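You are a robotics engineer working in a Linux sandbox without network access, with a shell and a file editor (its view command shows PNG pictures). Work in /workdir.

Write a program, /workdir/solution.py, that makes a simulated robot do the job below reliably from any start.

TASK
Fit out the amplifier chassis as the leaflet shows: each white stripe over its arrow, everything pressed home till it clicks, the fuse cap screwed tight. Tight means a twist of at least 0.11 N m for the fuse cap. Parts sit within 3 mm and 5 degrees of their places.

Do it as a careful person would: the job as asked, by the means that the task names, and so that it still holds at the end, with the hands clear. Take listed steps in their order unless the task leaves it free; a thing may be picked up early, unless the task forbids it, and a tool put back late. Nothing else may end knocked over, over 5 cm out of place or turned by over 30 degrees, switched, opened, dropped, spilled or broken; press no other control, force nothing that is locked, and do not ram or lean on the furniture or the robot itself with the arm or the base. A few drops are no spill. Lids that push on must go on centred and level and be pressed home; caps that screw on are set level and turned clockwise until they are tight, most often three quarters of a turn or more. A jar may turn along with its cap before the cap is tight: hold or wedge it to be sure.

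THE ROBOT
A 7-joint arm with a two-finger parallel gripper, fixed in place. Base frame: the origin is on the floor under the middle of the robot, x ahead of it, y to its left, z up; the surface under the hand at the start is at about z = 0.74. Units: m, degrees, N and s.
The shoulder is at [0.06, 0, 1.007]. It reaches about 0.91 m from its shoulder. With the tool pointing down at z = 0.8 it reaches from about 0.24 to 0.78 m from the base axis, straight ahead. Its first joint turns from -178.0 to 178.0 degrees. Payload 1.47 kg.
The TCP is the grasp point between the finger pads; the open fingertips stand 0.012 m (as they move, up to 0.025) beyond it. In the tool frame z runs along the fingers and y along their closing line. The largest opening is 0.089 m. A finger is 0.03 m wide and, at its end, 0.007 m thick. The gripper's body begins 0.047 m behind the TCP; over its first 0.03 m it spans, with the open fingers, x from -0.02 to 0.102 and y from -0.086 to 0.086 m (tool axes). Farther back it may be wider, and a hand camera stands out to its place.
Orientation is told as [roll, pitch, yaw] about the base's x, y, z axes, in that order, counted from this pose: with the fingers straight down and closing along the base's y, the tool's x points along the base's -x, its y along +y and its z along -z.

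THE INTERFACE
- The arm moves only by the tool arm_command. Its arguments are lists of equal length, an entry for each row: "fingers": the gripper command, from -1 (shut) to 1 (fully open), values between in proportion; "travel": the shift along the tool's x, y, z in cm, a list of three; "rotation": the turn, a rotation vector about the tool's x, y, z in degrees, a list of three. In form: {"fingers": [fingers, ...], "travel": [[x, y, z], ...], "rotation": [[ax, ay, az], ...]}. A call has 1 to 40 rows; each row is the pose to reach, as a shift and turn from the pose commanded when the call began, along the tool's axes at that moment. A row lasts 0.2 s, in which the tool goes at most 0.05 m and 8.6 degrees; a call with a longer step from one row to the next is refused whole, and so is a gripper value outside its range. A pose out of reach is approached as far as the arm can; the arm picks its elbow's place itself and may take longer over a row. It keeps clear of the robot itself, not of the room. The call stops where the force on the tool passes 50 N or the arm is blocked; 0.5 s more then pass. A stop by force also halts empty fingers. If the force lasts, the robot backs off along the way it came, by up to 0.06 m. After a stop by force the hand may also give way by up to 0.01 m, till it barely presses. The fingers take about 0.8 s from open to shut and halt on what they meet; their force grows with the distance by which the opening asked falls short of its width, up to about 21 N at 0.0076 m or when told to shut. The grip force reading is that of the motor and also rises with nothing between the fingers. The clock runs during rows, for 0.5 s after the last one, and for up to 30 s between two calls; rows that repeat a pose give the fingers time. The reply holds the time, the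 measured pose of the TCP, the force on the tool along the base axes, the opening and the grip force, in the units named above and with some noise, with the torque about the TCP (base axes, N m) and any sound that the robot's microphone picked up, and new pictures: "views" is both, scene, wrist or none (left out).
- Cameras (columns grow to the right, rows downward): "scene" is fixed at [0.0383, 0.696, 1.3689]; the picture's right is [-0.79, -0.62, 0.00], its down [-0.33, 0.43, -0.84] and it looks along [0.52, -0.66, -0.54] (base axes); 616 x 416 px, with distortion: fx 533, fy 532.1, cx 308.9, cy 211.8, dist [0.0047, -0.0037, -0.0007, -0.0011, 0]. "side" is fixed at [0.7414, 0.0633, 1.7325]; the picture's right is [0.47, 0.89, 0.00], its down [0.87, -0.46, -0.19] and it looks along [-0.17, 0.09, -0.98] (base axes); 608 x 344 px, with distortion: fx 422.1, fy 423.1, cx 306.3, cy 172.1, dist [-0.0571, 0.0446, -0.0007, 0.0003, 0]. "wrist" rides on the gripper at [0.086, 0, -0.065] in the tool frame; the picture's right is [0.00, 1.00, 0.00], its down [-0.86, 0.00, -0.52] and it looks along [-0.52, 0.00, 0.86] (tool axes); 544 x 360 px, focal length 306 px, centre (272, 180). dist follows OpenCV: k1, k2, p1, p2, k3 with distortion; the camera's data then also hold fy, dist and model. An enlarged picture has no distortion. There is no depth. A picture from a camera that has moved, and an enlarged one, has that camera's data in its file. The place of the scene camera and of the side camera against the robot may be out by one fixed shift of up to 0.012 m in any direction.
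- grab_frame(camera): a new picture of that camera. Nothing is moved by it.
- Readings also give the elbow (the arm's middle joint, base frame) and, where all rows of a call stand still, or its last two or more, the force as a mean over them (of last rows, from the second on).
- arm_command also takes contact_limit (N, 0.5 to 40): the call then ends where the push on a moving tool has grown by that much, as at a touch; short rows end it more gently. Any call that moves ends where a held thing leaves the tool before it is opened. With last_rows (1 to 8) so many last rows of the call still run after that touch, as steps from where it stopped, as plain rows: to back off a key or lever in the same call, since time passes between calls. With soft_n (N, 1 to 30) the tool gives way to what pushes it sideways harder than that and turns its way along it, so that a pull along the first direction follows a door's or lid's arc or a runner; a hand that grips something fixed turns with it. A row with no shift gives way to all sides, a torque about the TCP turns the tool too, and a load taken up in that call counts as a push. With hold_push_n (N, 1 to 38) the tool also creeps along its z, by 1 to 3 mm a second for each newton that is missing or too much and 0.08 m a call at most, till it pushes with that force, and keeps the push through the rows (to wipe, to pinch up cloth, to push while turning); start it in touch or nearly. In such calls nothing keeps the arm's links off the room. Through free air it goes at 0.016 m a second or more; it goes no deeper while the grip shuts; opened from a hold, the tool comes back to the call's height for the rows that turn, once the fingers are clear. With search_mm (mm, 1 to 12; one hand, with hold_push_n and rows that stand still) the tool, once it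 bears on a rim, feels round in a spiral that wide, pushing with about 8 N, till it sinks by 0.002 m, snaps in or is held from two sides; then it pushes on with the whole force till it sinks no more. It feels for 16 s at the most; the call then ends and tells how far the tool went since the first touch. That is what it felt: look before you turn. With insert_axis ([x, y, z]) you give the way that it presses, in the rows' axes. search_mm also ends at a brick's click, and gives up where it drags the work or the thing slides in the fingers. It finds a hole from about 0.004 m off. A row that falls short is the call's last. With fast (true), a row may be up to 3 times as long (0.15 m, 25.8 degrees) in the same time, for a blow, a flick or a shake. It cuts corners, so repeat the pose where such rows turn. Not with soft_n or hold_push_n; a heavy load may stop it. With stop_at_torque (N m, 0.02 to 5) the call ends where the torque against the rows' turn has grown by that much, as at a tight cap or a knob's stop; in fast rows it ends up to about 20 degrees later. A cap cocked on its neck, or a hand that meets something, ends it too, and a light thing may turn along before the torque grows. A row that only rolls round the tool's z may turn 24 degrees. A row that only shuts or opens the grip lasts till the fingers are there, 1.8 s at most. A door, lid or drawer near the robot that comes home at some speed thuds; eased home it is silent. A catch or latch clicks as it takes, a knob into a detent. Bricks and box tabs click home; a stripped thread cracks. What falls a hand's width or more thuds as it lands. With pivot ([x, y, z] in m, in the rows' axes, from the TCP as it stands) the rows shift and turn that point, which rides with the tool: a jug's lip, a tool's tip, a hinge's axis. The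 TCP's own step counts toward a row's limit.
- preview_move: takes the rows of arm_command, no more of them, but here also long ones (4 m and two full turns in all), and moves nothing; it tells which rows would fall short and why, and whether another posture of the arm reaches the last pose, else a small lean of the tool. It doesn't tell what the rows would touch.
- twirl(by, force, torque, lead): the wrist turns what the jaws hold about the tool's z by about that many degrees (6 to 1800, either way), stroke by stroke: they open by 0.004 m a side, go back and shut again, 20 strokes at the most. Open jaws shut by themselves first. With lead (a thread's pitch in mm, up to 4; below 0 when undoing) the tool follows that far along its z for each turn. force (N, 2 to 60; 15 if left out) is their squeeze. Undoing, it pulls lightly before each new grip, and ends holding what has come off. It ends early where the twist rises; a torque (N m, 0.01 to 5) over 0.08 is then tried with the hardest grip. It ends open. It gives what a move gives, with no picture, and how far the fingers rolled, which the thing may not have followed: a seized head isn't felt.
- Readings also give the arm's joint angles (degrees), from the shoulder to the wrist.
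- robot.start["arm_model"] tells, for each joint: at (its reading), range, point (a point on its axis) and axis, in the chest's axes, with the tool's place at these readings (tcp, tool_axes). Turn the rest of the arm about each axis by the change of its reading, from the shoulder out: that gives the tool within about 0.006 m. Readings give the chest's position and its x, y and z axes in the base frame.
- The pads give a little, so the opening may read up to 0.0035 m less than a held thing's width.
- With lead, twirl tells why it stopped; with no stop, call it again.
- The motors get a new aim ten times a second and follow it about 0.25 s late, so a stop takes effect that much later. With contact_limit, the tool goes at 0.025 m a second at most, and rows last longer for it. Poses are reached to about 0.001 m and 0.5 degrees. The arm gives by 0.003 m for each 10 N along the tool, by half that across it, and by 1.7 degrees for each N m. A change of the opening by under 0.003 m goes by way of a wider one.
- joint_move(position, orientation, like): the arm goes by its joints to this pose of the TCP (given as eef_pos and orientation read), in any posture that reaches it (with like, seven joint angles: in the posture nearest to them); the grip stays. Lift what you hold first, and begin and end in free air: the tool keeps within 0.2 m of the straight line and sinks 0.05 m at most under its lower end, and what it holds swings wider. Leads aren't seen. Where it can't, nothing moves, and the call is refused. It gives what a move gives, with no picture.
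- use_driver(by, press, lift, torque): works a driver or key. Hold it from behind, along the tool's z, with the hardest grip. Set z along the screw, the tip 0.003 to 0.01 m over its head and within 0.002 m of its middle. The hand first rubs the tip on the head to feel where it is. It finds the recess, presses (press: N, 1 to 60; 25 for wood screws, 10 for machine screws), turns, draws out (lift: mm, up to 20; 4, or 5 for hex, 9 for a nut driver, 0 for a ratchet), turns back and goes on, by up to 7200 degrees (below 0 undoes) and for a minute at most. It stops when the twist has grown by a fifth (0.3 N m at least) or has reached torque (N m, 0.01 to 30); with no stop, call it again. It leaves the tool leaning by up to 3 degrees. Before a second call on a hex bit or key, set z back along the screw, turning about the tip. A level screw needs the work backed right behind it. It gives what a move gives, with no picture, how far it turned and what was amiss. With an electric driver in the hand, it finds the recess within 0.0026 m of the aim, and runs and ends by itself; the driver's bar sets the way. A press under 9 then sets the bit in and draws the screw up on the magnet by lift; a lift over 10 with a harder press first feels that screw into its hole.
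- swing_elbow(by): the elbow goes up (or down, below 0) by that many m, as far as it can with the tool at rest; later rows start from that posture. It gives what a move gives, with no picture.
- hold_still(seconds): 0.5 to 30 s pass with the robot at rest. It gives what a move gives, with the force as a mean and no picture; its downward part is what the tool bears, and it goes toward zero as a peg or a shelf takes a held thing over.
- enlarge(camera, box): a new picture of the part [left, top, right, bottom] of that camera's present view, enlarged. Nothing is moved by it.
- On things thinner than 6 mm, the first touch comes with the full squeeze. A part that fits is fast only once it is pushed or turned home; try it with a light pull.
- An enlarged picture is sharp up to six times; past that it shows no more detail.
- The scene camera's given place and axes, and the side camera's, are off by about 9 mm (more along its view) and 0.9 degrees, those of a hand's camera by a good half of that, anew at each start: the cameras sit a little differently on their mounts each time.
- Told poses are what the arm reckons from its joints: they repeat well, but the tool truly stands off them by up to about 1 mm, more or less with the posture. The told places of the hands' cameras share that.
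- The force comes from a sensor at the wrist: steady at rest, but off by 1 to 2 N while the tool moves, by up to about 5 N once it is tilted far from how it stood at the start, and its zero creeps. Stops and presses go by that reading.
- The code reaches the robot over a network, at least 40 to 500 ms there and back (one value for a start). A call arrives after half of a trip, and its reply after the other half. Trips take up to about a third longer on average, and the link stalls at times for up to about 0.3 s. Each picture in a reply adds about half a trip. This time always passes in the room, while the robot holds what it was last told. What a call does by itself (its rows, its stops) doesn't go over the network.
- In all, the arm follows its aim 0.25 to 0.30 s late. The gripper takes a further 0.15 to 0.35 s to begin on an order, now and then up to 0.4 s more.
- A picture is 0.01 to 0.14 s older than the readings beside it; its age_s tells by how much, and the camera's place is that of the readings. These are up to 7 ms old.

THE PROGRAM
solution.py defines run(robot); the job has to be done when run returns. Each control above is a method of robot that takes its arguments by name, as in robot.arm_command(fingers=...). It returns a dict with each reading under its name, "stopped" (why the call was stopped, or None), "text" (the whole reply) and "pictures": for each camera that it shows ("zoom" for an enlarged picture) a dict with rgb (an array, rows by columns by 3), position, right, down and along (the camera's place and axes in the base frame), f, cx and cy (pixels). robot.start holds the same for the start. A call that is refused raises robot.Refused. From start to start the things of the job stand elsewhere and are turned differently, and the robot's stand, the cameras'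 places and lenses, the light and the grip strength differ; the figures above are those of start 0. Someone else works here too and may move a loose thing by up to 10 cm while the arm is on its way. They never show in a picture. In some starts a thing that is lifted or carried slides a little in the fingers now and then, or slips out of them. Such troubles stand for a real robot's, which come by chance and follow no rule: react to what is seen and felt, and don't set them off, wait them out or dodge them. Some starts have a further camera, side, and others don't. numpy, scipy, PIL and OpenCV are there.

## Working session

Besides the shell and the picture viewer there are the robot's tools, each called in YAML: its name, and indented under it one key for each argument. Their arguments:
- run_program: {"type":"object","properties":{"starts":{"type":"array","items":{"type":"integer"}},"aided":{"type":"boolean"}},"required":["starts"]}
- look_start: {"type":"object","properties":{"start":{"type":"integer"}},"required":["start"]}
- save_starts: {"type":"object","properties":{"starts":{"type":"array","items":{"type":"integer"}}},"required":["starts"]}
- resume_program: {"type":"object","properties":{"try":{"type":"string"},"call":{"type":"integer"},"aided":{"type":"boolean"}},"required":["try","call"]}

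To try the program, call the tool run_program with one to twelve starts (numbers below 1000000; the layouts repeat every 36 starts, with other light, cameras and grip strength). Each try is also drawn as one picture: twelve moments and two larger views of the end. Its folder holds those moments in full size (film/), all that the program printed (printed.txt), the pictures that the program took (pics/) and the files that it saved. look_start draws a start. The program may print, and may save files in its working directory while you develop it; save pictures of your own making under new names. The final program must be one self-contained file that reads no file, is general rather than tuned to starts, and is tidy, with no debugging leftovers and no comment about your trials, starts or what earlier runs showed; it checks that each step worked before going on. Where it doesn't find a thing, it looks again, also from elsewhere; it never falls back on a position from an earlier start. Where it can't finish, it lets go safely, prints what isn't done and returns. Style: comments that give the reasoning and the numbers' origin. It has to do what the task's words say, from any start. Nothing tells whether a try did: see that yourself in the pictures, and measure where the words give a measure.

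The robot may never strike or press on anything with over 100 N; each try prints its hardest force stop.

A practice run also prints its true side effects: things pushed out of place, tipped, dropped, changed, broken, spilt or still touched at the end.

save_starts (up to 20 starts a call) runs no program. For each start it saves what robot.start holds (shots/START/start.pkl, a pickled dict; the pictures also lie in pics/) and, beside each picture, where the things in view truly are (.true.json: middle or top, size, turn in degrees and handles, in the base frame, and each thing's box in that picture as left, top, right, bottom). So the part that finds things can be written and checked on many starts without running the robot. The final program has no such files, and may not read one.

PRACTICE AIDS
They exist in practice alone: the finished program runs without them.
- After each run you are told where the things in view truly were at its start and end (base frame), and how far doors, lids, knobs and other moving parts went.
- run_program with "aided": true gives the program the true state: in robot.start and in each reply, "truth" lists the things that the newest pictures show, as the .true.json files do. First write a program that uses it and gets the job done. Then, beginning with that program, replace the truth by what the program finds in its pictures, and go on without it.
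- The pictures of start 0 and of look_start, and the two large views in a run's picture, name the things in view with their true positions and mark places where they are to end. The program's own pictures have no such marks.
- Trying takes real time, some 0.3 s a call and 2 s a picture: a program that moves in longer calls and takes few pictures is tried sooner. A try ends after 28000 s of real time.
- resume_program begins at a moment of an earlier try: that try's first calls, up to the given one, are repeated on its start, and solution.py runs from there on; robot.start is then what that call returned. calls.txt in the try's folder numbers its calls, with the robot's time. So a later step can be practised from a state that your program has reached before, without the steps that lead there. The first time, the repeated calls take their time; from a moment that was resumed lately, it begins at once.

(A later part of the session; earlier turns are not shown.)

```bash
cd /workdir && cat src/d_relief.py src/e_arm.py
```

```text
# ---------------------------------------------------------------- everything on the table

def relief(views):
    """Points on whatever rises above the table, by stereo between neighbouring pictures taken from above.

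    Only edges and print give points; that is enough to keep the hand away from the things that bear them.
    """
    grains = []
    for view in views:
        # Contrast is evened out locally, because the arm's shadow falls elsewhere in each picture.
        light = cv2.resize(tones(view)[..., 0], None, fx=0.5, fy=0.5, interpolation=cv2.INTER_AREA)
        detail = light - cv2.GaussianBlur(light, (7, 7), 2)
        grains.append(np.nan_to_num(detail / np.sqrt(cv2.blur(detail**2, (3, 3)) + 0.03**2), nan=9))
    size = grains[0].shape[::-1]
    edge = corners((0, 0), size).astype(np.float32)
    # Depths from the floor to 0.15 m under the camera, in steps of under a pixel between next neighbours.
    steps = np.arange(120)
    nearness = np.interp(steps, steps[[0, -1]], (1 / 1.25, 1 / 0.15))
    clouds = []
    for view, grain in zip(views, grains):
        support = np.zeros((len(steps),) + grain.shape, np.float32)
        for i in np.argsort([norm(view.eye - other.eye) for other in views])[1:6]:
            seen = (views[i].project(view.eye + view.rays(2 * edge + 0.5) / nearness[:, None, None]) - 0.5) / 2
            for layer, there in zip(support, seen.astype(np.float32)):
                warped = cv2.warpPerspective(grains[i], cv2.getPerspectiveTransform(there, edge), size, borderValue=9)
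                # A neighbour that disagrees counts for nothing, since the point may be hidden from it.
                layer += np.maximum(0.7 - cv2.blur((warped - grain)**2, (5, 5)), 0)
        best = support.argmax(0).clip(1, len(steps) - 2)
        before, at, after = (np.take_along_axis(support, best[None] + k, 0)[0] for k in (-1, 0, 1))
        rival = (support * (abs(steps[:, None, None] - best) > 3)).max(0)
        sure = (at > 0.8) & (at > rival + 0.35) & (abs(grain) > 0.5) & (grain < 9)
        depth = 1 / np.interp(best + vertex(before, at, after), steps, nearness)
        points = view.eye + view.rays(2 * np.argwhere(sure)[:, ::-1] + 0.5) * depth[sure][:, None]
        # Leads and cloth lie lower than this, and so do most errors of points on the table itself.
        clouds.append(points[points[:, 2] > TABLE + 0.012])
    # A point counts if two more pictures give one within 6 mm of it.
    points = np.vstack(clouds)
    votes = sum(KDTree(cloud).query(points, distance_upper_bound=0.006)[0] < 1 for cloud in clouds)
    points = points[votes >= 3]
    # Stereo puts a halo round things. A point at which the pictures show the bare mat is part of that.
    return points[colour_map(views, points, "mat") < 0.3]


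def find_stands(views, region):
    """The two stands, each as its kind and pose."""
    step = norm(region[0, 1] - region[0, 0])
    places = region + (TABLE + STAND_TOP) * UP
    wood = colour_map(views, places, "wood")
    spots = lattice(0.16, 0.16, step)
    scores = []
    # The floor has the colour of wood too, so there must be none right round the stand.
    for angle in range(0, 180, 3):
        beyond = (abs(apply(spin(-angle), spots)[..., :2]) - STAND_HALF).max(-1)
        inside, outside = beyond < 0, (beyond > 0.004) & (beyond < 0.02)
        scores.append(cv2.filter2D(wood, -1, inside / inside.sum() - outside / outside.sum()))
    score, angle = np.max(scores, 0), 3 * np.argmax(scores, 0)
    stands = []
    for peak in map(tuple, peaks(score - 0.3, int(0.1 / step), 4)):
        near, fits = views_of(views, places[peak], 8), []
        for kind, turn in ((PLAIN_STAND, 0), (FUSE_STAND, 0), (FUSE_STAND, 180)):
            guess = pose(places[peak], (angle[peak] + turn) * UP)
            where, share = fit_part(near, kind, guess, (5, 5, 0.1, 0.01, 0.01, 3))
            fits.append((share * score[peak], kind, where))
        stands.append(best_of(fits))
    return [(kind, where) for share, kind, where in sorted(stands, key=lambda entry: -entry[0])[:2] if share > 0.15]


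def leaflet(points):
    """Points all over the leaflet, an A3 card that leans at 60 degrees; its top lies beyond the survey's sight."""
    points = points[points[:, 2] > TABLE + 0.07][::3]
    best = points[:0]
    for slope in pose(TABLE * UP) @ spin(np.arange(360)) @ pose(turn=(0, -60, 0)):
        # The slope's x runs up the card, so the points on the card share their z.
        local = apply(inv(slope), points)
        layer = np.bincount((local[:, 2] / 0.008 + 400).astype(int), minlength=1).argmax()
        on = local[abs(local[:, 2] / 0.008 + 399.5 - layer) < 0.7]
        if len(on) > max(len(best), 60):
            best, card = on, slope
    if not len(best):
        return best
    (left, right), depth = np.percentile(best[:, 1], (1, 99)), np.median(best[:, 2])
    # Its upper part is added, from 0.1 m up the card to a little beyond its edges.
    middle = (0.21 - depth / np.tan(np.radians(60)), (left + right) / 2, depth)
    return apply(card, lattice(0.11, (right - left) / 2 + 0.01, 0.003).reshape(-1, 3) + middle)


# ---------------------------------------------------------------- the arm

class Setback(Exception):
    """A step did not work out; the job goes on from whatever is seen then."""


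class Lost(Setback):
    """Something is not where it was thought to be, so the bench has to be surveyed anew."""


SHOULDER = np.array([0.06, 0, 1.007])
HAND_DOWN = np.diag([-1.0, 1, -1, 1])
# A row may go 0.05 m and 8.6 degrees; these leave room for rounding.
ROW_SHIFT, ROW_TURN = 0.047, 8.2


class Kinematics:
    """The arm as robot.start describes it, for whole stacks of poses. Joint angles are in degrees."""

    def __init__(self, start):
        model = start["arm_model"]
        self.at = np.array(model["at"])
        self.points = np.add(model["point"], start["chest position"])
        self.axes = unit(model["axis"])
        self.tool = frame(np.add(model["tcp"], start["chest position"]), model["tool_axes"][2], model["tool_axes"][0])

    def forward(self, joints):
        """The tool's poses, and a point on each joint's axis with that axis."""
        T, points, axes = np.tile(np.eye(4), (len(joints), 1, 1)), [], []
        for angle, point, axis in zip((joints - self.at).T, self.points, self.axes):
            points.append(T[:, :3, :3] @ point + T[:, :3, 3])
            axes.append(T[:, :3, :3] @ axis)
            T = T @ pose(point, np.outer(angle, axis))
            T[:, :3, 3] -= T[:, :3, :3] @ point
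        return T @ self.tool, np.stack(points, 1), np.stack(axes, 1)

    def solve(self, goals):
        """Joint angles for these poses with the elbow up (third joint at 0); NaN where there are none."""
        joints = np.tile([0.0, 25, 0, 85, 0, 70, 0], (len(goals), 1))
        joints[:, 0] = bearing(goals[:, :3, 3] - 0.2 * goals[:, :3, 2] - SHOULDER)
        tools, _, axes = self.forward(joints)
        have, want = tools[:, :3, 0], goals[:, :3, 0]
        joints[:, 6] = np.degrees(np.arctan2((np.cross(have, want) * axes[:, 6]).sum(1), (have * want).sum(1)))
        unsolved = np.arange(len(goals))
        for _ in range(25):
            # Damped least squares, in which a radian counts as 0.25 m.
            tools, points, axes = self.forward(joints[unsolved])
            twist = np.cross(tools[:, :3, :3], goals[unsolved, :3, :3], axis=1).sum(2) / 2
            error = np.c_[goals[unsolved, :3, 3] - tools[:, :3, 3], 0.25 * twist]
            slopes = np.concatenate([np.cross(axes, tools[:, None, :3, 3] - points), 0.25 * axes], 2)
            slopes[:, 2] = 0
            step = slopes @ np.linalg.solve(slopes.transpose(0, 2, 1) @ slopes + 1e-4 * np.eye(6), error[..., None])
            step = np.degrees(step[..., 0])
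            joints[unsolved] += step * 25 / np.maximum(abs(step).max(1, keepdims=True), 25)
            # The elbow is straight at 23 degrees, and must not fold over.
            joints[:, 3] = np.maximum(joints[:, 3], 26)
            unsolved = unsolved[norm(error, axis=1) > 0.0003]
            if not len(unsolved):
                break
        joints[:, 6] = wrap(joints[:, 6])
        joints[unsolved] = np.nan
        return joints


def rows_between(a, b):
    """How many rows it takes to get from pose a to pose b."""
    change = inv(a) @ b
    return np.maximum(norm(change[..., :3, 3], axis=-1) / ROW_SHIFT, norm(turn_of(change), axis=-1) / ROW_TURN)


def line(a, b, count):
    """That many evenly spaced poses after a, up to b."""
    change, shares = inv(a) @ b, np.arange(1, count + 1)[:, None] / count
    return a @ pose(shares * change[:3, 3], shares * turn_of(change))


class Arm:
    """The robot's controls in terms of poses in the base frame."""

    def __init__(self, robot):
        self.robot, self.kinematics = robot, Kinematics(robot.start)
        self.opening, self.clicked = FULL_OPENING, False
        self.note(robot.start)

    def note(self, reply):
        turn = Rotation.from_euler("xyz", reply["orientation"], degrees=True).as_rotvec(degrees=True)
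        self.pose = pose(reply["eef_pos"], turn) @ HAND_DOWN
        self.width, self.joints = reply["width"], np.array(reply["joint angles"])
        self.force, self.stopped, self.text = np.array(reply["contact_force"]), reply["stopped"], reply["text"]
        self.clicked |= bool(re.search(r"heard:[^|\n]*(snap|click)", self.text))

    def rows(self, poses):
        """Rows count from the pose last commanded. Counting them from the measured one takes out standing errors."""
        change = inv(self.pose) @ poses
        return dict(fingers=[2 * self.opening / FULL_OPENING - 1] * len(poses),
                    travel=(100 * change[:, :3, 3]).tolist(), rotation=turn_of(change).tolist())

    def follow(self, legs):
        """Goes along finely spaced paths in as few rows as it can. Tells whether it arrived."""
        rows = []
        for leg in legs:
            way, at = np.r_[0, np.cumsum(rows_between(leg[:-1], leg[1:]))], 0
            while way[at] < way[-1]:
                at = max(at + 1, np.searchsorted(way, way[at] + 0.9) - 1)
                rows.append(leg[at])
            # The arm lags by more than a row: waiting at each corner keeps it from cutting that corner.
            rows += [leg[-1]] if way[-1] > 0.1 else []
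        rows, hitches = np.array(rows + [legs[-1][-1]]), 0
        while len(rows) and hitches < 3:
            # The rotation vectors of one call have to stay short of half a turn.
            turned = norm(turn_of(inv(self.pose) @ rows), axis=1) > 160
            count = min(np.r_[turned, True].argmax(), 40)
            self.note(self.robot.arm_command(**self.rows(rows[:count])))
            if self.stopped and "short" not in self.text:
                return False
            gaps = rows_between(self.pose, rows[:count])
            arrived = gaps[-1] < 0.2
            hitches += not arrived
            rows = rows[count:] if arrived else np.r_[line(self.pose, rows[gaps.argmin()], 3), rows[gaps.argmin():]]
            self.raise_elbow()
        return not len(rows)

    def raise_elbow(self):
        """The elbow drifts sideways in long moves, which uses up the last joint's range; this brings it back up."""
        postures = np.r_[self.kinematics.solve(self.pose[None]), [self.joints]]
        wanted, now = self.kinematics.forward(np.nan_to_num(postures))[1][:, 3, 2]
        if abs(postures[0, 6] - postures[1, 6]) > 15 and wanted - now > 0.01:
            self.note(self.robot.swing_elbow(by=wanted - now - 0.003))

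    def move(self, goal, pace=1.0, via=(), **options):
        """Straight moves at this share of the full speed, each with a row to come to rest. Tells whether it arrived."""
        poses, stops = [], [self.pose, *via, goal]
        for start, end in zip(stops, stops[1:]):
            poses += [*line(start, end, min(int(rows_between(start, end) / pace) + 1, 40 // len(stops[1:]) - 1)), end]
        self.note(self.robot.arm_command(**self.rows(np.array(poses)), **options))
        return not self.stopped and rows_between(self.pose, goal) < 0.2

    def set_opening(self, opening):
        self.opening = float(np.clip(opening, 0, FULL_OPENING))
        self.note(self.robot.arm_command(**self.rows(self.pose[None])))

    def by_joints(self, goal):
        """Goes to a pose in free air, and into the posture that the kinematics here assume."""
        like = np.nan_to_num(self.kinematics.solve(goal[None])[0]).clip(-170, 170)
        angles = Rotation.from_matrix((goal @ HAND_DOWN)[:3, :3]).as_euler("xyz", degrees=True)
        try:
            self.note(self.robot.joint_move(position=goal[:3, 3].tolist(), orientation=angles.tolist(), like=like.tolist()))
        except self.robot.Refused:
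            return False
        return not self.stopped

    def picture(self, point=None, half=0.0):
        """The hand camera's picture, or the part of it within half (m) of a point, enlarged."""
        if point is None:
            return self.robot.grab_frame(camera="wrist")["pictures"]["wrist"]
        lens = self.robot.start["pictures"]["wrist"]
        size, local = np.array(lens["rgb"].shape[1::-1]), apply(inv(self.pose @ CAMERA), point)
        reach = size / 2 * np.clip(half * lens["f"] / local[2] / (size[1] / 2), 1 / 6, 1)
        middle = np.clip(size / 2 + lens["f"] * local[:2] / local[2], reach, size - reach)
        box = np.r_[middle - reach, middle + reach].round().astype(int)
        return self.robot.enlarge(camera="wrist", box=box.tolist())["pictures"]["zoom"]
```

```bash
cd /workdir && cat src/f_plan.py
```

```text
# ---------------------------------------------------------------- planning

class Terrain:
    """The height of all that is in the hand's way, and the same with everything grown sideways by each margin."""

    STEP, HALF = 0.002, 0.7
    MARGINS = (0, 0.002, 0.004, 0.008, 0.012, 0.018)
    # What a pose costs if it clears none of the margins, the first only, and so on. One unit of cost is about as
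    # bad as a strained joint; an extra regrasp costs 3.
    COSTS = np.array([np.inf, 7, 3.5, 1.5, 0.6, 0.2, 0])

    def __init__(self, centre, points):
        self.origin, self.size = centre[:2] - self.HALF, round(2 * self.HALF / self.STEP)
        heights = np.full((self.size, self.size), TABLE, np.float32)
        np.maximum.at(heights, self.cells(points), points[:, 2])
        self.layers = np.dstack([cv2.dilate(heights, disc(margin / self.STEP)) for margin in self.MARGINS])

    def cells(self, points):
        index = ((points[..., :2] - self.origin) / self.STEP).astype(np.int32).clip(0, self.size - 1)
        return index[..., 0], index[..., 1]

    def crowding(self, points, headroom):
        """The cost of each set of points for how near it comes to things. It is as free all the way up from there."""
        return self.COSTS[(self.layers[self.cells(points)] < points[..., 2:] - headroom).all(-2).sum(-1)]

    def hidden(self, eyes, points):
        """For each eye, the share of the points that it cannot see."""
        sight = unit(eyes[:, None] - points)[:, :, None] * np.geomspace(0.012, 0.2, 16)[:, None] + points[:, None]
        return (self.layers[self.cells(sight)][..., 2] > sight[..., 2]).any(-1).mean(-1)


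def disc(radius):
    return (norm(lattice(radius, radius, 1), axis=-1) <= radius + 0.3).astype(np.uint8)


def strain(joints):
    """A cost for postures near the arm's limits, a straight elbow or a straight wrist; infinite beyond them."""
    shoulder, elbow, forearm, wrist, roll = joints[..., 1], joints[..., 3], *abs(np.moveaxis(joints[..., 4:], -1, 0))
    cost = (1.5 * ramp(roll, 110, 165) + 1.5 * ramp(elbow, 155, 174) + ramp(elbow, 50, 26) + 1.5 * ramp(forearm, 55, 110)
            + ramp(wrist, 15, 3) + 2 * ramp(shoulder, -45, -68))
    possible = (roll < 165) & (elbow < 174) & (forearm < 110) & (shoulder > -68) & (joints[..., 5] > -80)
    return np.where(possible, cost, np.inf)


@functools.cache
def grasps_of(kind):
    """Ways to hold a part, as tool poses in its frame, each with a cost for how poorly it holds, and its lean.

    The pads always lie along the part. The hand leans from coming down its axis (0) through square to it (90),
    with the camera on the side of the part's top (above 0) or of its foot.
    """
    tip = fingertip(kind.width)
    pad = box_skin(((-PAD_HALF, kind.width / 2, PAD_BACK), (PAD_HALF, kind.width / 2, tip)), 0.001)
    rest = hand_points(kind.width)
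    rest = rest[rest[:, 2] < -0.035]
    enough = min(0.026, 0.85 * np.ptp(kind.grip))
    grasps, costs, leans = [], [], []
    for lean in [0] + [side * lean for lean in (7, 15, 25, 35, 45, 55, 65, 75, 90, 110, 130) for side in (1, -1)]:
        sin, cos = np.sin(np.radians(lean)), np.cos(np.radians(lean))
        corner, middle = np.array([np.sign(sin * cos) * PAD_HALF, 0, tip]), np.array([0, 0, tip - PAD_HALF])
        full = PAD_HALF * (abs(sin) + abs(cos))
        # How far the pads' foremost corner reaches past the axis. Round a lying part the table limits that.
        for depth in [full] + [0.8 * kind.radius, 0.35 * kind.radius] * (abs(lean) > 30):
            for height in np.arange(kind.grip[0] + 0.0001, kind.grip[1] + 0.013, 0.004 if kind.length < 0.04 else 0.0068):
                anchor = corner + (middle - corner) * depth / full
                grasp = pose(height * UP) @ HAND_DOWN @ pose(turn=(0, lean, 0)) @ pose(-anchor)
                x, _, z = apply(grasp, pad).T
                touching = z[(abs(x) < 0.0007) & (z < kind.grip[1])]
                if len(touching) < 2 or touching.min() < kind.grip[0] or np.ptp(touching) < 0.2 * enough:
                    continue
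                # Pads that reach down to a base lie unevenly, across the step between it and the body.
                on_base = kind.keyed and z.min() < BASE[1][0] / 1000 + 0.001
                if kind.distance(np.eye(4), apply(grasp, rest)).min() > 0.004:
                    grasps.append(grasp)
                    leans.append(lean)
                    costs.append(4 * ramp(np.ptp(touching), enough, 0) + 1.5 * ramp(depth, 0.014, 0.004) + 2.5 * on_base
                                 + 8 * (height - kind.grip[0]) + 0.3 * (lean != 0))
    return np.array(grasps), np.array(costs), np.array(leans)


def leaning(lean):
    """The hand pointing down and by so much towards x, with the camera on that side and the fingers shutting along y."""
    return pose(turn=(0, -lean, 0)) @ spin(180) @ HAND_DOWN


def low_hands(leans, opening):
    """Hands that lean by these angles, each with the lowest edge of its fingertips at the origin."""
    return np.array([leaning(lean) @ pose((PAD_HALF * (lean > 0), 0, -fingertip(opening))) for lean in leans])


# The lower half of a ball a little thicker than the forearm (0.038 m), in points too close for a part to fit between.
UNDERSIDE = np.vstack([circle(0.045 * np.sin(slope), -0.045 * np.cos(slope), count)
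                       for slope, count in ((0, 1), (0.4, 6), (0.85, 12), (1.4, 14))])
SPINS = spin(np.arange(0, 360, 15))
ONE_SPIN = np.r_[0, np.full(len(SPINS) - 1, np.inf)]
# The hand stops at least this high over where it is to grasp or let go, to take a last look.
HOVER = 0.045
# How much wider than a part the fingers open: as a rule, where there is little room, and to let go.
ROOMY, NARROW, RELEASE = 0.012, 0.005, 0.007
# A pick that costs more than this has no room to spare and is poor in other ways too, or has failed before.
AWKWARD = 11


def span(kind, hold):
    """How wide a part is between the pads: its length if it is held by its ends."""
    return kind.length if abs(hold[2, 1]) > 0.9 else kind.width


def off_the_table(kind, holds):
    """Which of these holds keep the fingertips off the table when the part lies on it with its x up."""
    return apply(holds, corners(*finger_boxes(kind.width)[0]))[..., 0].min(1) > -0.85 * kind.radius


def handle_opening(shift):
    """Along the chassis, one finger has only the gap between the transformers to go into."""
    return HANDLE_WIDTH + (0.008 if shift[0] else 0.02)


def hover_over(kind):
    """How high over a grasp the fingertips are clear of a part of this kind, even if it has been moved under them."""
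    return max(HOVER, kind.length - 0.02)


class Planner:
    """Weighs poses and ways of the hand by the room round them and by the arm's posture.

    duds: poses of the hand at which something has gone wrong; those like them are avoided.
    """

    def __init__(self, kinematics, terrain, duds):
        self.kinematics, self.terrain, self.duds = kinematics, terrain, duds

    def crowding(self, tools, joints, body, headroom):
        """The hand (body: points in the tool frame) and the forearm against the terrain."""
        costs = []
        for some in np.array_split(np.arange(len(tools)), len(tools) // 200 + 1):
            _, points, axes = self.kinematics.forward(joints[some])
            # The forearm runs back from the wrist along the fifth joint's axis; the sixth joint's motor lies across it.
            spine = [points[:, 4] - back * axes[:, 4] for back in np.arange(0, 0.25, 0.04)]
            spine += [points[:, 4] + aside * axes[:, 5] for aside in (-0.04, 0.04)] + [(points[:, 4] + points[:, 6]) / 2]
            forearm = [centre[:, None] + UNDERSIDE for centre in spine]
            costs.append(self.terrain.crowding(np.concatenate([apply(tools[some], body)] + forearm, 1), headroom))
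        return np.concatenate(costs)

    def effort(self, tools, opening, hover=HOVER, headroom=0.0015):
        """The cost of coming straight down from hover onto each of these poses; infinite if it cannot be done."""
        shape, tools = tools.shape[:-2], tools.reshape(-1, 4, 4)
        costs, lean = np.full(len(tools), np.inf), 180 - tilt_of(tools)
        tips = np.vstack([corners(*box) for box in finger_boxes(opening)])
        rest = np.flatnonzero(lean < 78)
        rest = rest[np.isfinite(self.terrain.crowding(apply(tools[rest], tips), headroom))]
        if not len(rest):
            return costs.reshape(shape)
        joints = self.kinematics.solve(tools[rest])
        above = self.kinematics.solve(raised(tools[rest], hover))
        costs[rest] = np.maximum(strain(joints), strain(above)) + (lean[rest] / 55)**2
        costs[rest] += sum(3 * (rows_between(dud, tools[rest]) < 1.1) for dud in self.duds)
        fine = np.isfinite(costs[rest])
        costs[rest[fine]] += self.crowding(tools[rest[fine]], joints[fine], hand_points(opening), headroom)
        return costs.reshape(shape)

    def route(self, start, goal, body, floor):
        """The legs of a way: straight up, across by even joint motion, straight down. None if there is no way.

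        floor: a height over which the TCP should keep on the way across, if it can.
        """
        lifts = np.array([0, 0.025, 0.05, 0.09, 0.14])
        ups, downs = (self.kinematics.solve(raised(end, lifts)) for end in (start, goal))

        def across(up, down, bow, count):
            # A bow draws the arm up and in on the way, to get over or round tall things.
            shares = np.linspace(0, 1, count)[:, None]
            return ups[up] + shares * (downs[down] - ups[up]) + np.sin(np.pi * shares) * bow * np.array([0, -1, 0, 0.6, 0, 0, 0])

        best, choice = np.inf, None
        ways = itertools.product(range(len(lifts)), range(len(lifts)), (0, 8, 20, 40))
        for length, way in sorted((4 * (lifts[way[0]] + lifts[way[1]]) + way[2] / 50, way) for way in ways):
            joints = across(*way, 40)
            if length < best and np.isfinite(joints).all() and joints[:, 3].max() < 176:
                tools = self.kinematics.forward(joints)[0]
                cost = length + 2 * self.crowding(tools, joints, body, 0.005).max() + 40 * max(floor - tools[:, 2, 3].min(), 0)
                if cost < best:
                    cost += min(2 * self.crowding(tools, joints, body, 0.02).max(), 3)
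                    best, choice = min((best, choice), (cost, way), key=lambda entry: entry[0])
        if choice is None:
            return None
        top, end = raised(start, lifts[choice[0]]), raised(goal, lifts[choice[1]])
        middle = self.kinematics.forward(across(*choice, 400))[0]
        return [np.r_[[start], line(start, top, 30)], np.r_[[top], middle[1:-1], [end]], np.r_[[end], line(end, goal, 30)]]

    def vantage(self, start, points, wish):
        """The best pose from which to see these points, or None. wish gives a cost for each direction to the camera."""
        grid = np.meshgrid(np.arange(0, 360, 15), (12, 25, 38, 50), np.arange(0, 360, 30), (0.21, 0.29))
        around, slant, roll, distance = (values.ravel() for values in grid)
        middle = points.mean(0)
        cameras = pose(middle) @ spin(around) @ pose(turn=np.outer(slant, (0, 1, 0))) @ spin(roll) @ raised(HAND_DOWN, distance)
        tools = cameras @ inv(CAMERA)
        costs = (self.effort(tools, FULL_OPENING, 0, 0.02) + wish(-cameras[:, :3, 2]) + rows_between(start, tools) / 25
                 + 5 * self.terrain.hidden(cameras[:, :3, 3], points) + 6 * distance)
        return tools[costs.argmin()] if np.isfinite(costs).any() else None

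    def picks(self, part):
        """All ways to pick a part up: tool poses in its frame, their costs, openings and leans, the cheapest first."""
        grasps, costs, leans = grasps_of(part.kind)
        # Round a lying part, the table leaves the fingers little freedom.
        lying = abs(tilt_of(part.pose) - 90) < 20
        holds = (spin(np.r_[-20:21:10, 160:201:10]) if lying else SPINS)[:, None] @ grasps
        if part.on_its_head:
            # It is taken by its foot and from the side of its x, so that it can be laid down.
            holds = (spin(180 * (leans < 0)) @ part.kind.both_ways(np.eye(4))[1] @ grasps)[None]
            costs = np.where(off_the_table(part.kind, holds[0]), costs, np.inf)
        effort = functools.partial(self.effort, hover=hover_over(part.kind), headroom=0.1 * part.kind.radius)
        roomy = effort(part.pose @ holds, part.kind.width + ROOMY)
        narrow = np.full(roomy.shape, np.inf)
        narrow[roomy > 3] = effort(part.pose @ holds[roomy > 3], part.kind.width + NARROW) + 1.5
        costs, openings = np.minimum(roomy, narrow) + costs, part.kind.width + np.where(roomy <= narrow, ROOMY, NARROW)
        if lying and costs.min() > AWKWARD and part.kind.length < FULL_OPENING - 0.004:
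            # Where it lies crosswise and far out, the hand can still take it by its two ends and lay it down nearer.
            askew = np.array([0, 0, -5, -5, 5, 5])[:, None]
            ends = pose(part.middle - 0.75 * part.kind.radius * UP) @ spin(bearing(part.pose[:3, 2]) + askew + [[90], [270]] * 3)
            ends = ends @ low_hands(np.arange(0, 63, 2), part.kind.length)
            by_ends = effort(ends, FULL_OPENING) + 4 + abs(askew) / 3
            if by_ends.min() < costs.min():
                holds, costs, leans = inv(part.pose) @ ends, by_ends, 180 - tilt_of(ends[0])
                openings = np.full(costs.shape, FULL_OPENING)
        order = np.unravel_index(np.argsort(costs, None)[:np.isfinite(costs).sum()], costs.shape)
        return holds[order], costs[order], openings[order], leans[order[1]]

    def pick_cost(self, part):
        return min(self.picks(part)[1], default=np.inf)

    def onward(self, kind, seat, places):
        """For a part that stands in each place, turned by each of the spins: the cost of taking it home from there."""
        grasps, costs, leans = grasps_of(kind)
        few = [np.where(leans == lean, costs, np.inf).argmin() for lean in set(leans[abs(leans) < 50])]
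        holds = SPINS[:, None] @ grasps[few]
        finish = self.effort(seat.pose @ holds, kind.width + RELEASE, seat.hover) + costs[few]
        starts = [self.effort(place.pose @ holds, kind.width + ROOMY) for place in places]
        return [np.array([(np.roll(start, -turn, 0) + finish).min() for turn in range(len(SPINS))]) for start in starts]

    def onward_lying(self, kind, goals, places):
        """For a part that lies in each place, turned by each of the spins: the cost of standing it up in one of the goals."""
        grasps, costs, leans = grasps_of(kind)
        holds = spin(180 * (leans < 0)) @ grasps
        clear = off_the_table(kind, holds)
        few = [np.where(clear & (leans == lean), costs, np.inf).argmin() for lean in set(leans[clear & (abs(leans) < 78)])]
        finish = self.effort(np.vstack([goal.poses for goal in goals])[:, None] @ holds[few], kind.width + RELEASE).min(0)
        starts = np.array([place.poses for place in places]).reshape(-1, len(SPINS), 1, 4, 4) @ holds[few]
        return (self.effort(starts, kind.width + ROOMY, headroom=0.1 * kind.radius) + costs[few] + finish).min(-1)

    def best_move(self, kind, picks, offers):
        """The cheapest pairing of a pick with a place, as (cost, pick's number, place, the part's pose there).

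        offers: places, each with a further cost for each of the spins; infinite where that spin will not do.
        """
        holds, costs, _, leans = picks
        # Where the spin is free, the best few picks of each lean are choice enough.
        few = np.array([i for lean in set(leans) for i in np.flatnonzero(leans == lean)[:3]], int)
        best = (np.inf, None, None, None)
        for place, further in sorted(offers, key=lambda offer: offer[1].min()):
            turns = np.flatnonzero(np.isfinite(further))
            tried = few if len(turns) > 1 else np.arange(len(holds))
            tried = tried[costs[tried] + further.min() < best[0]]
            if len(tried) and len(turns):
                tools = place.poses[turns, None] @ holds[tried]
                total = self.effort(tools, span(kind, holds[0]) + RELEASE, place.hover) + costs[tried] + further[turns, None]
                turn, pick = np.unravel_index(total.argmin(), total.shape)
                if total[turn, pick] < best[0]:
                    best = (total[turn, pick], tried[pick], place, place.poses[turns[turn]])
        return best

    def best_nudge(self, part, beside):
        """How to shift a lying part that cannot be picked up as it lies. beside: a planner that has it in its terrain.

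        Returns the cost, the hand's first pose, its opening, how far it goes once shut, and the part's pose then.
        """
        kind, middle, axis = part.kind, part.middle, bearing(part.pose[:3, 2])
        hands, low, options = low_hands((0, 20, 35, 45, 50, 55, 62), 0.015), middle - 0.75 * kind.radius * UP, []
        for turn, flip, draw in itertools.product((20, -20, 40, -40, 55, -55), (0, 180), (0, 0.05)):
            # Wide open fingers that shut on it at a slant turn it into line with their pads, and can then draw it back.
            shift = -draw * heading(axis + turn + flip)
            options.append((pose(low) @ spin(axis + turn + flip) @ hands, FULL_OPENING, shift, turn))
        for way, distance in itertools.product((0, 90, 180, 270), (0.035, 0.07)):
            # Shut fingers push it along, or roll it sideways.
            push, behind = heading(axis + way), 0.02 + (kind.radius if way % 180 else kind.length / 2)
            starts = pose(low - behind * push) @ spin(axis + np.arange(0, 360, 45))[:, None] @ hands
            options.append((starts.reshape(-1, 4, 4), 0.0, distance * push, 0))
        waist = surface_of(kind)[abs(surface_of(kind)[:, 0]) < 0.0007]
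        best = (np.inf, None, None, None, None)
        for starts, opening, shift, turn in options:
            way = pose(middle + np.outer((0.5, 1), shift)) @ spin(np.array([0.5, 1]) * turn) @ pose(-middle) @ part.pose
            travel = shift + 0.012 * unit(shift) * (opening == 0)
            costs = beside.effort(starts, opening) + self.effort(pose(travel) @ starts, min(opening, kind.width + RELEASE))
            cost = costs.min() + min(self.terrain.crowding(apply(way, waist), 0).max(), 12) + abs(turn) / 30 + 15 * norm(shift)
            if cost < best[0]:
                cost += self.pick_cost(Part(kind, way[1]))
                best = min(best, (cost, starts[costs.argmin()], opening, travel, way[1]), key=lambda entry: entry[0])
        return best

    def grips(self, chassis, shift):
        """Ways to take the chassis by its handle, with the fingers shutting along a shift: tool poses in its frame, and costs."""
        grid = np.meshgrid((0, 0.01), (0, 0.01), (0, -6, 6, -11, 11), (0, -12, 12, -25, 25), (0, 180))
        aside, higher, roll, lean, turn = (values.ravel() for values in grid)
        tips = pose(HANDLE, 90 * UP * bool(shift[0])) @ pose(np.c_[aside, 0 * aside, higher], np.c_[roll, lean, 0 * lean])
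        holds = tips @ spin(turn) @ HAND_DOWN @ pose(-fingertip(HANDLE_WIDTH) * UP)
        return holds, self.effort(chassis @ holds, handle_opening(shift)) + 60 * (aside + higher) + abs(roll) / 4 + abs(lean) / 20
```

```bash
cd /workdir && cat src/g_bench.py
```

```text
# ---------------------------------------------------------------- what is known of the bench

class Part:
    """A loose part. Its frame has x up while it lies, and x on the stripe once it stands and is aligned."""

    def __init__(self, kind, where):
        self.kind, self.pose = kind, where
        self.aligned, self.pressed, self.fitted = not kind.keyed, False, False

    @property
    def middle(self):
        return self.kind.middle(self.pose)

    @property
    def upright(self):
        return tilt_of(self.pose) < 12

    @property
    def on_its_head(self):
        return tilt_of(self.pose) > 135 and not self.kind.keyed


class Place:
    """Somewhere to put a part: what it is, the part's pose there for each spin, and how far it sinks past the rim."""

    def __init__(self, name, where, entry, hover=HOVER, attitude=np.eye(4)):
        self.name, self.pose, self.entry, self.hover = name, where, entry, hover
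        self.poses = where @ SPINS @ attitude


# The leaflet's steps: the part, where it goes, the height of its foot when home, and how far it sinks to get there.
STEPS = [(FUSE, "holder", HOLDER, 0.059, 0.0185),
         (CAP, "thread", HOLDER, 0.073, 0.0045),
         (CAPACITOR, "socket", SOCKETS[0], 0.060, 0.012),
         (SHORT, "socket", SOCKETS[1], 0.060, 0.012),
         (SHORT, "socket", SOCKETS[2], 0.060, 0.012),
         (SHIELD, "socket", SOCKETS[1], 0.058, 0.014),
         (TALL, "socket", SOCKETS[3], 0.060, 0.012),
         (TALL, "socket", SOCKETS[4], 0.060, 0.012),
         (RECTIFIER, "socket", SOCKETS[5], 0.060, 0.012)]


@functools.cache
def surface_of(kind):
    return kind.skin(0.0013)


def lid_of(box):
    """Points on the top of a box, close enough to leave no cell of a terrain out."""
    low, high = np.array(box)
    return lattice(*(high - low)[:2] / 2, 0.0013).reshape(-1, 3) + np.r_[(low + high)[:2] / 2, high[2]]


def in_reach(point):
    """What shows nearer to the shoulder's axis than this is the robot's own stand; farther out the hand cannot get."""
    return 0.23 < norm((point - SHOULDER)[:2]) < 0.92


# How a part may have come to rest, as tilt and height: on the table in any way, or on a stand, the chassis or its sockets.
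ODD_RESTS = [(tilt, TABLE + 0.001) for tilt in (0, 30, 50, 70, 90, 110, 180)]
ODD_RESTS += [(tilt, TABLE + height) for tilt in (0, 90) for height in (STAND_TOP, 0.055, 0.066)]


class Bench:
    """The chassis, the stands and the parts, and as points all else that stands about."""

    def __init__(self):
        self.chassis, self.stands, self.parts = None, [], []
        self.clutter = self.clearings = np.zeros((0, 3))
        # The places of false finds, and where a part last fell from the hand.
        self.letdowns, self.fall = [], None

    def seat(self, step):
        kind, name, (x, y, _), height, entry = step
        # The shield has to come in over the top of its valve.
        hover = SHORT.length + 0.028 if kind is SHIELD else HOVER
        return Place(name, self.chassis @ pose((x, y, height), -90 * UP), entry, hover)

    def boxes(self):
        return [(self.chassis, box) for box in CHASSIS_BOXES] + [(where, STAND_BOX) for _, where in self.stands]

    def move_chassis(self, where):
        """Notes a new pose of the chassis; the parts in it go along."""
        for part in self.parts:
            if part.pressed:
                part.pose = where @ inv(self.chassis) @ part.pose
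        self.chassis = where

    def in_lane(self, shift, points, margin=0.005):
        """Which of the points the chassis would run into if it slid by this shift along one of its axes."""
        low, high = np.min(CHASSIS_BOXES[:2], (0, 1)), np.max(CHASSIS_BOXES[:2], (0, 1))
        lane = np.where(shift > 0, high, low + shift), np.where(shift < 0, low, high + shift)
        return box_distance(self.chassis, lane, points) < margin

    def rim(self, part):
        """The height of the rim of the hole that a part is sunk in, or 0."""
        return max([where[2, 3] + box[1][2] for where, box in self.boxes() if box_distance(where, box, part.pose[:3, 3]) == 0
                    and part.upright], default=0.0)

    def settle(self, part):
        """Pictures tell heights to 2 mm only, so a part that seems to rest on the table or in a stand is put just there."""
        kind, tilt = part.kind, tilt_of(part.pose)
        if tilt < 1.5:
            part.pose, tilt = pose(part.middle) @ spin(bearing(part.pose[:3, 0])) @ pose(-kind.length / 2 * UP), 0
        sunk = (0.003 if kind is FUSE else STAND_TOP - PIN_LENGTH) * (self.rim(part) > 0)
        error = TABLE + sunk + kind.foot_height(tilt) - part.pose[2, 3]
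        part.pose = raised(part.pose, error * (-0.003 < error < 0.006))

    def terrain(self, without=()):
        points = [apply(where, lid_of(box)) for where, box in self.boxes()]
        points += [apply(part.pose, surface_of(part.kind)) for part in self.parts if part not in without]
        points += [self.clutter + shift for shift in lattice(0.002, 0.002, 0.002).reshape(-1, 3)]
        return Terrain(self.chassis[:3, 3], np.vstack(points))

    def vacant(self, places, user=None):
        """Those of the places at which no part stands, other than the user."""
        feet = [part.pose[:2, 3] for part in self.parts if part is not user]
        return [place for place in places if all(norm(place[:2, 3] - foot) > 0.02 for foot in feet)]

    def holes(self, user):
        """The free holes of the stands, in which a valve rests on its base."""
        holes = [where @ pose(hole - PIN_LENGTH * UP) for kind, where in self.stands for hole in kind.holes]
        return [Place("hole", hole, PIN_LENGTH) for hole in self.vacant(holes, user)]

    def spots(self, kind, terrain, lying):
        """Bare places on the mat, within easy reach, at which a part may be set down, standing or lying."""
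        attitude = frame((-kind.length / 2, 0, kind.radius), (1, 0, 0), UP) if lying else np.eye(4)
        places = []
        for spot in sorted(self.clearings[::7], key=lambda spot: abs(norm(spot - SHOULDER) - 0.58)):
            if len(places) < 8 and all(norm(spot - place.pose[:3, 3]) > 0.05 for place in places):
                if terrain.crowding(spot + circle(0.04, 0.012), 0) == 0:
                    places.append(Place("mat", pose(spot), 0.004, attitude=attitude))
        return places

    def explain(self, part):
        """Stereo makes things up to 7 mm fatter than they are; points that near a part are the part itself."""
        self.clutter = self.clutter[part.kind.distance(part.pose, self.clutter) > 0.012]

    def take_stock(self, views):
        """Finds the stands, the parts that are not fitted yet, and the clutter, in pictures taken from above."""
        region = lattice(0.48, 0.48, 0.004) + self.chassis[:3, 3] * (1, 1, 0)
        self.stands, self.clutter = find_stands(views, region), relief(views)
        for where, box in self.boxes():
            self.clutter = self.clutter[box_distance(where, box, self.clutter) > 0.009]
        self.parts = [part for part in self.parts if part.pressed]
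        for part in self.parts:
            self.explain(part)
        bulk = KDTree(self.clutter)
        found = []
        for kind in self.missing():
            if kind is FUSE:
                # Sunk in a hole, it hardly shows from the survey's height; there it is given the benefit of the doubt.
                holes = [where @ FUSE_IN_STAND for stand, where in self.stands if stand is FUSE_STAND]
                found += [(0.5, kind, hole) for hole in holes + [self.seat(STEPS[0]).pose]
                          if self.fall is None or norm((hole[:3, 3] - self.fall)[:2]) < 0.03]
            else:
                fits = search(views, kind, region, [(0, TABLE + 0.001)] + [(90, TABLE)] * kind.keyed,
                              lambda point: in_reach(point) and bulk.query(point, [10])[0][0] < 0.028)
                found += [(score, kind, where) for score, where in fits]
        self.adopt(found, 0.45)
        # What is still missing rests in an odd way, or is too low to show in the relief; most likely near where it fell.
        for area in ([] if self.fall is None else [lattice(0.13, 0.13, 0.002) + self.fall * (1, 1, 0)]) + [region]:
            for kind in self.missing():
                found += [(score, kind, where) for score, where in search(views, kind, area, ODD_RESTS, in_reach)]
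            self.adopt(found, 0.25)
        self.clutter = np.vstack([self.clutter, leaflet(self.clutter)])
        mat = colour_map(views, region + TABLE * UP, "mat")
        self.clearings = region[cv2.erode(mat, disc(0.05 / 0.004), borderValue=0) > 0.4] + TABLE * UP

    def letdown(self, part, news):
        """Notes that a part was not to be had where it was believed to be, and gives the setback that says so."""
        self.letdowns.append((part.kind, part.middle))
        return Lost(f"the {part.kind.name} {news}")

    def missing(self):
        kinds = [step[0] for step in STEPS]
        return [kind for kind in dict.fromkeys(kinds) if sum(part.kind is kind for part in self.parts) < kinds.count(kind)]

    def adopt(self, found, least):
        """Takes the best finds as parts: no two in one place, and warier of places where there was a letdown."""
        def trust(entry):
            score, kind, where = entry
            return score * 0.7**sum(other is kind and norm(spot - kind.middle(where)) < 0.02 for other, spot in self.letdowns)

        for _, kind, where in sorted(filter(lambda entry: trust(entry) > least, found), key=trust, reverse=True):
            core = apply(where, np.outer((0.2, 0.5, 0.8), kind.length * UP))
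            if kind in self.missing() and all(part.kind.distance(part.pose, core).min() > 0.5 * kind.radius for part in self.parts):
                self.parts.append(Part(kind, where))
                self.explain(self.parts[-1])
```

```bash
cd /workdir && sed -n 1,270p src/h_job.py
```

```text
# ---------------------------------------------------------------- the job

def ahead(facing, reach):
    """The point on the table at this bearing and distance from the shoulder."""
    return np.r_[SHOULDER[:2], TABLE] + reach * heading(facing)


def aimed(point, distance, lean, roll):
    """The tool pose that has the camera look at a point, with the hand leaning outwards and rolled by so much."""
    turned = spin(bearing(point - SHOULDER)) @ leaning(lean) @ spin(-roll)
    return pose(point - apply(turned @ CAMERA, distance * UP)) @ turned


# Where to try for a hole, the likeliest first: a honeycomb. The pads centre a part along y, so it spreads farther along x.
PROBES = np.array(sorted(((i + j / 2, 0.866 * j, 0) for i in range(-5, 6) for j in range(-2, 3)),
                         key=lambda spot: np.hypot(spot[0] / 1.7, spot[1]))[:23])


def recognise(views, part):
    """The score and pose that best fit close-ups of a part. It may sit askew, lie the other way round, or lie nearby."""
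    kind, tilt = part.kind, tilt_of(part.pose)
    if part.upright:
        guess = pose(part.middle) @ spin(bearing(part.pose[:3, 0])) @ pose(-kind.length / 2 * UP)
        askew = examine(views, kind, part.pose, pose_doubt(30))
        fits = [examine(views, kind, guess, pose_doubt(0)), (0.85 * askew[0], askew[1])]
    else:
        fits = [examine(views, kind, guess, pose_doubt(tilt_of(guess))) for guess in kind.both_ways(part.pose)]
    if best_of(fits)[0] < 0.5 and not part.pressed and kind is not FUSE:
        rests = [(tilt * (not part.upright), part.pose[2, 3] - kind.foot_height(tilt)), (90, TABLE)]
        fits += search(views, kind, lattice(0.06, 0.06, 0.002) + part.middle * (1, 1, 0), rests, in_reach)
    score, where = best_of(fits)
    if kind is CAP and not part.pressed:
        where = max(kind.both_ways(where), key=lambda way: bore_at_foot(views, way))
    return score, where


class Fitter:
    """Does the job: it looks at a part, moves it one stage nearer home, and looks again until it is there."""

    def __init__(self, robot):
        self.robot, self.arm, self.bench = robot, Arm(robot), Bench()
        # The camera's true seat, the colour balance, and where the chassis was found.
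        self.mount, self.balance, self.origin = np.eye(4), (0, 1), None
        # The part in the hand, and its pose in the tool frame.
        self.held, self.grip, self.duds = None, None, []

    @property
    def astray(self):
        """The way from the chassis back to where it was found, in its own axes."""
        return (inv(self.bench.chassis) @ self.origin)[:3, 3]

    def planner(self, *without):
        return Planner(self.arm.kinematics, self.bench.terrain(without + (self.held,)), self.duds)

    def go(self, goal):
        body = hand_points(max(self.arm.opening, self.arm.width))
        if self.held:
            body = np.vstack([body, apply(self.grip, self.held.kind.skin(0.008))])
        # An empty hand travels higher than any loose part stands, in case one has been moved into its way.
        legs = self.planner().route(self.arm.pose, goal, body, TABLE + 0.13 * (not self.held))
        if legs is None:
            self.duds.append(goal)
            raise Setback("there is no clear way")
        arrived = self.arm.follow(legs)
        self.check_grip()
        if not arrived:
            self.duds.append(goal)
            raise Setback(f"the arm did not arrive ({self.arm.stopped})")

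    # ------------------------------------------------------------ looking

    def view(self, point=None, half=0.0, subject=None):
        """A picture, in which the fingers and all parts in front of the subject count as unknown."""
        view = View(self.arm.picture(point, half), self.mount, self.balance, self.arm.width + 0.002 * bool(self.held))
        if subject:
            view.floor = self.bench.rim(subject)
            for part in self.bench.parts:
                if norm(part.middle - view.eye) < norm(subject.middle - view.eye) - 0.015:
                    view.hide(apply(part.pose, part.kind.skin(0.01)))
        return view

    def unfold(self):
        """Gets out of the starting posture, in which the wrist may be near the end of its range."""
        arm = self.arm
        arm.move(raised(arm.pose, max(1.08 - arm.pose[2, 3], 0)))
        arm.move(arm.pose @ spin(-arm.joints[6]))
        arm.by_joints(arm.pose)

    def untwist(self):
        """Moves past a straight shoulder or wrist may leave the arm in a mirrored posture, near the ends of its joints."""
        arm = self.arm
        if abs(arm.joints[2]) > 70 or abs(arm.joints[4]) > 115:
            rest = aimed(ahead(bearing(self.bench.chassis[:3, 3] - SHOULDER), 0.5), 0.48, 31, 0)
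            try:
                self.go(rest)
            except Setback:
                arm.move(raised(arm.pose, rest[2, 3] - arm.pose[2, 3]))
            if arm.pose[2, 3] > 1.05:
                arm.by_joints(rest)

    def sweep(self, facing):
        """Pictures straight down from 0.43 m, on three arcs round the robot, each a third of a picture on."""
        pictures, self.arm.opening = [], FULL_OPENING
        for arc, reach in enumerate((0.40, 0.58, 0.76)):
            for aside in np.linspace(-0.38, 0.38, 9)[::(-1)**arc]:
                self.go(aimed(ahead(facing + np.degrees(aside / reach), reach), 0.43, 31, 0))
                pictures.append(self.arm.picture())
        return pictures

    def circle_chassis(self, half):
        """Three views of all within half (m) of the chassis's middle, with the hand rolled differently in each."""
        middle, views, self.arm.opening = apply(self.bench.chassis, SOCKET_TOP * UP), [], FULL_OPENING
        for lean, roll in ((15, -90), (25, 0), (15, 90)):
            self.go(aimed(middle, 0.36, lean, roll))
            views.append(self.view(middle, half))
        return views

    def first_survey(self):
        """Finds the chassis, calibrates the hand camera on its sockets, and takes stock of all round it."""
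        bench = self.bench
        score, guess = best_of(spot_chassis(View(picture)) for picture in self.robot.start["pictures"].values())
        bench.chassis = guess if score > 0.6 else pose((0.55, 0, TABLE))
        self.unfold()
        for aside in (0, 45, -45, 0):
            facing = bearing(bench.chassis[:3, 3] - SHOULDER) + aside * (score < 0.6)
            views = [View(picture, opening=FULL_OPENING) for picture in self.sweep(facing)]
            score, guess = best_of(map(spot_chassis, views))
            bench.chassis = guess if score > 0.6 else bench.chassis
            if score > 0.6 and abs(wrap(bearing(guess[:3, 3] - SHOULDER) - facing)) < 10:
                break
        else:
            raise Setback("the chassis was not found")
        # The front row of sockets looks the same turned round, and a shield's top may pass for the sixth socket.
        turned = bench.chassis @ pose(2 * SOCKETS[3] * (1, 1, 0)) @ spin(180)
        bench.chassis = max((calibrate(views, guess) for guess in (bench.chassis, turned)), key=lambda fit: fit[2])[0]
        # Only views with the hand rolled tell an error of the camera's seat from an error of the chassis pose.
        rolled = self.circle_chassis(0.13)
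        bench.chassis, self.mount, agreed = calibrate(views + rolled, bench.chassis)
        if agreed < 12:
            raise Setback("the sockets were not seen clearly")
        self.balance, self.origin = colour_balance(views + rolled, bench.chassis), bench.chassis
        for view in views:
            view.balance, view.tones = self.balance, None
        bench.take_stock(views)

    def survey(self):
        pictures = self.sweep(bearing(self.bench.chassis[:3, 3] - SHOULDER))
        self.bench.take_stock([View(picture, self.mount, self.balance, FULL_OPENING) for picture in pictures])

    def close_up(self, part, earlier, side=None):
        """An enlarged picture of a part from a new direction, and if possible from the side with this bearing."""
        def wish(sights):
            cost = 2 * ramp(norm(sights[:, :2], axis=1), 0.4 if side is None else 0.6, 0.2)
            cost += sum(3 * ramp(sights @ unit(view.eye - part.middle), 0.75, 1) for view in earlier)
            return cost if side is None else cost + 6 * ramp(abs(wrap(bearing(sights) - side)), 15, 100)

        self.arm.opening = FULL_OPENING
        spine = apply(part.pose, np.outer((0.3, 0.6, 0.9), part.kind.length * UP))
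        vantage = self.planner(part).vantage(self.arm.pose, spine, wish)
        if vantage is None:
            raise self.bench.letdown(part, "cannot be seen from anywhere")
        self.go(vantage)
        return self.view(part.middle, 0.55 * part.kind.length + 0.02, part)

    def locate(self, part):
        """Makes a part's pose exact from two close-ups, or three if in doubt, and finds the stripe of one that stands."""
        kind, views = part.kind, []
        for side in bearing(part.pose[:3, 0]) + np.array([0, 120, 240]):
            views.append(self.close_up(part, views, side if kind.keyed and part.upright else None))
            score, where = recognise(views, part) if len(views) > 1 else (0, None)
            if score > 0.45 or len(views) > 1 and score < 0.2 and not part.pressed:
                break
        # True parts score 0.37 and more; the fuse's empty hole, with its bright rim, scores up to 0.47.
        if score < (0.2 if part.pressed else 0.5 if kind is FUSE else 0.34):
            part.pressed = False
            raise self.bench.letdown(part, "is not where it was thought to be")
        part.pose = where
        self.bench.settle(part)
        self.bench.explain(part)
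        if kind.keyed:
            part.aligned = part.upright and self.find_stripe(part, views)

    def find_stripe(self, part, views):
        """Turns the part's frame so that x is on the stripe, looking from further sides as needed."""
        kind, around = part.kind, np.arange(0, 360, 10)
        while True:
            facing = np.array([bearing(apply(inv(part.pose), view.eye)) for view in views])
            angles, contrasts = np.array([read_stripe(view, kind, part.pose) for view in views]).T
            # True stripes were measured at a contrast of 0.7 and more, highlights at up to 0.33.
            weights = ramp(contrasts, 0.35, 0.7) * np.cos(np.radians(angles - facing))**4
            angle = angles[weights.argmax()]
            if weights.max() > 0.2 or len(views) == 5:
                part.pose = part.pose @ spin(angle)
                return weights.max() > 0.03
            unseen = around[abs(wrap(around[:, None] - facing)).min(1).argmax()]
            views.append(self.close_up(part, views, bearing(part.pose[:3, 0]) + (angle if weights.max() > 0 else unseen)))

    def sight(self, place, view):
        """How far a place is from where it was thought to be, as seen from here. The arm's own errors cancel in this."""
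        if place.name == "hole":
            kind, where = min(self.bench.stands, key=lambda stand: norm(stand[1][:3, 3] - place.pose[:3, 3]))
            seen, share = fit_part([view], kind, where, (2, 2, 0.3, 0.1, 0.1, 0.5), (4, 3, 2, 1.5, 1))
            return (apply(seen @ inv(where), place.pose[:3, 3]) - place.pose[:3, 3]) * (1, 1, 0) * (share > 0.2)
        shifts, weights = [np.zeros(3)], [1e-9]
        for socket in self.bench.vacant(self.bench.chassis @ pose(SOCKETS), self.held) if place.name != "mat" else []:
            pixel = sight_socket(view, socket, 0.004)
            if pixel is not None:
                ray = view.rays(pixel)
                shifts.append(view.eye + ray * (socket[2, 3] - view.eye[2]) / ray[2] - socket[:3, 3])
                weights.append(1 / (norm(socket[:2, 3] - place.pose[:2, 3]) + 0.03)**2)
        return np.average(shifts, 0, weights)

    # ------------------------------------------------------------ choosing

    def offers(self, part, seat, planner):
        """Where a part may go next, each place with what it would then still cost to bring it home, by spin."""
        kind, every = part.kind, np.ones(len(SPINS))
        offers = []
        if part.aligned:
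            offers.append((seat, ONE_SPIN if kind.keyed else 0 * every))
        if kind.keyed:
            holes = self.bench.holes(part)
            for hole, onward in zip(holes, planner.onward(kind, seat, holes)):
                onward = np.minimum(onward, 10)
                offers.append((hole, 3 + (onward if part.aligned else onward.mean() * every)))
        if not kind.keyed and kind is not FUSE:
            offers += [(spot, 7 * every) for spot in self.bench.spots(kind, planner.terrain, lying=False)]
        if not part.upright:
            spots = self.bench.spots(kind, planner.terrain, lying=True)
            offers += zip(spots, 9 + planner.onward_lying(kind, [place for place, _ in offers], spots))
        return offers

    def select(self, kind):
        """Of the unfitted parts of this kind, the easiest to pick up; but one that needs room only gets harder, so it goes first."""
        parts = [part for part in self.bench.parts if part.kind is kind and not part.fitted]
        if not parts:
            raise Lost(f"no {kind.name} was found")
        costs = np.nan_to_num([self.planner(part).pick_cost(part) for part in parts], posinf=-9)
        return parts[np.argmin(costs - [3 * part.upright + 99 * part.pressed for part in parts])]

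    def best_slide(self, part):
        """How to slide the chassis away from a part that it keeps the hand from: cost, shift, parts in the way."""
        bench, here, best = self.bench, self.bench.chassis, (np.inf, None, [])
        fixed = np.vstack([bench.clutter] + [apply(where, box_skin(STAND_BOX, 0.002)) for _, where in bench.stands])
        away = -np.sign(apply(inv(here), part.middle))
        # Fitted parts may bar the way back along x, so it goes no farther that way than it may stay.
        shifts = [(x, 0, 0) for x in (0.02, 0.035) if abs(self.astray[0]) + x < 0.043]
        for shift in away * (shifts + [(0, y, 0) for y in (0.04, 0.06, 0.085, 0.11, 0.14)]):
            others = [other for other in bench.parts
                      if not other.pressed and bench.in_lane(shift, apply(other.pose, surface_of(other.kind))).any()]
            cost = 3 + 40 * norm(shift) + 2 * len(others) + 3 * bool(shift[0])
            # A handful of points is no more than the noise of the stereo.
            if cost > best[0] or bench.in_lane(shift, fixed).sum() > 20 or np.isinf(self.planner().grips(here, shift)[1].min()):
                continue
            bench.move_chassis(here @ pose(shift))
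            planner = self.planner(part, *others)
            after = planner.pick_cost(part)
            if after > AWKWARD and not part.upright:
                after = min(after, planner.best_nudge(part, self.planner(*others))[0])
            bench.move_chassis(here)
            best = min(best, (cost + after, shift, others), key=lambda entry: entry[0])
        return best

    # ------------------------------------------------------------ handling

    def check_grip(self):
        if self.held and self.arm.width < self.held.kind.width / 2:
            part, self.held = self.held, None
```

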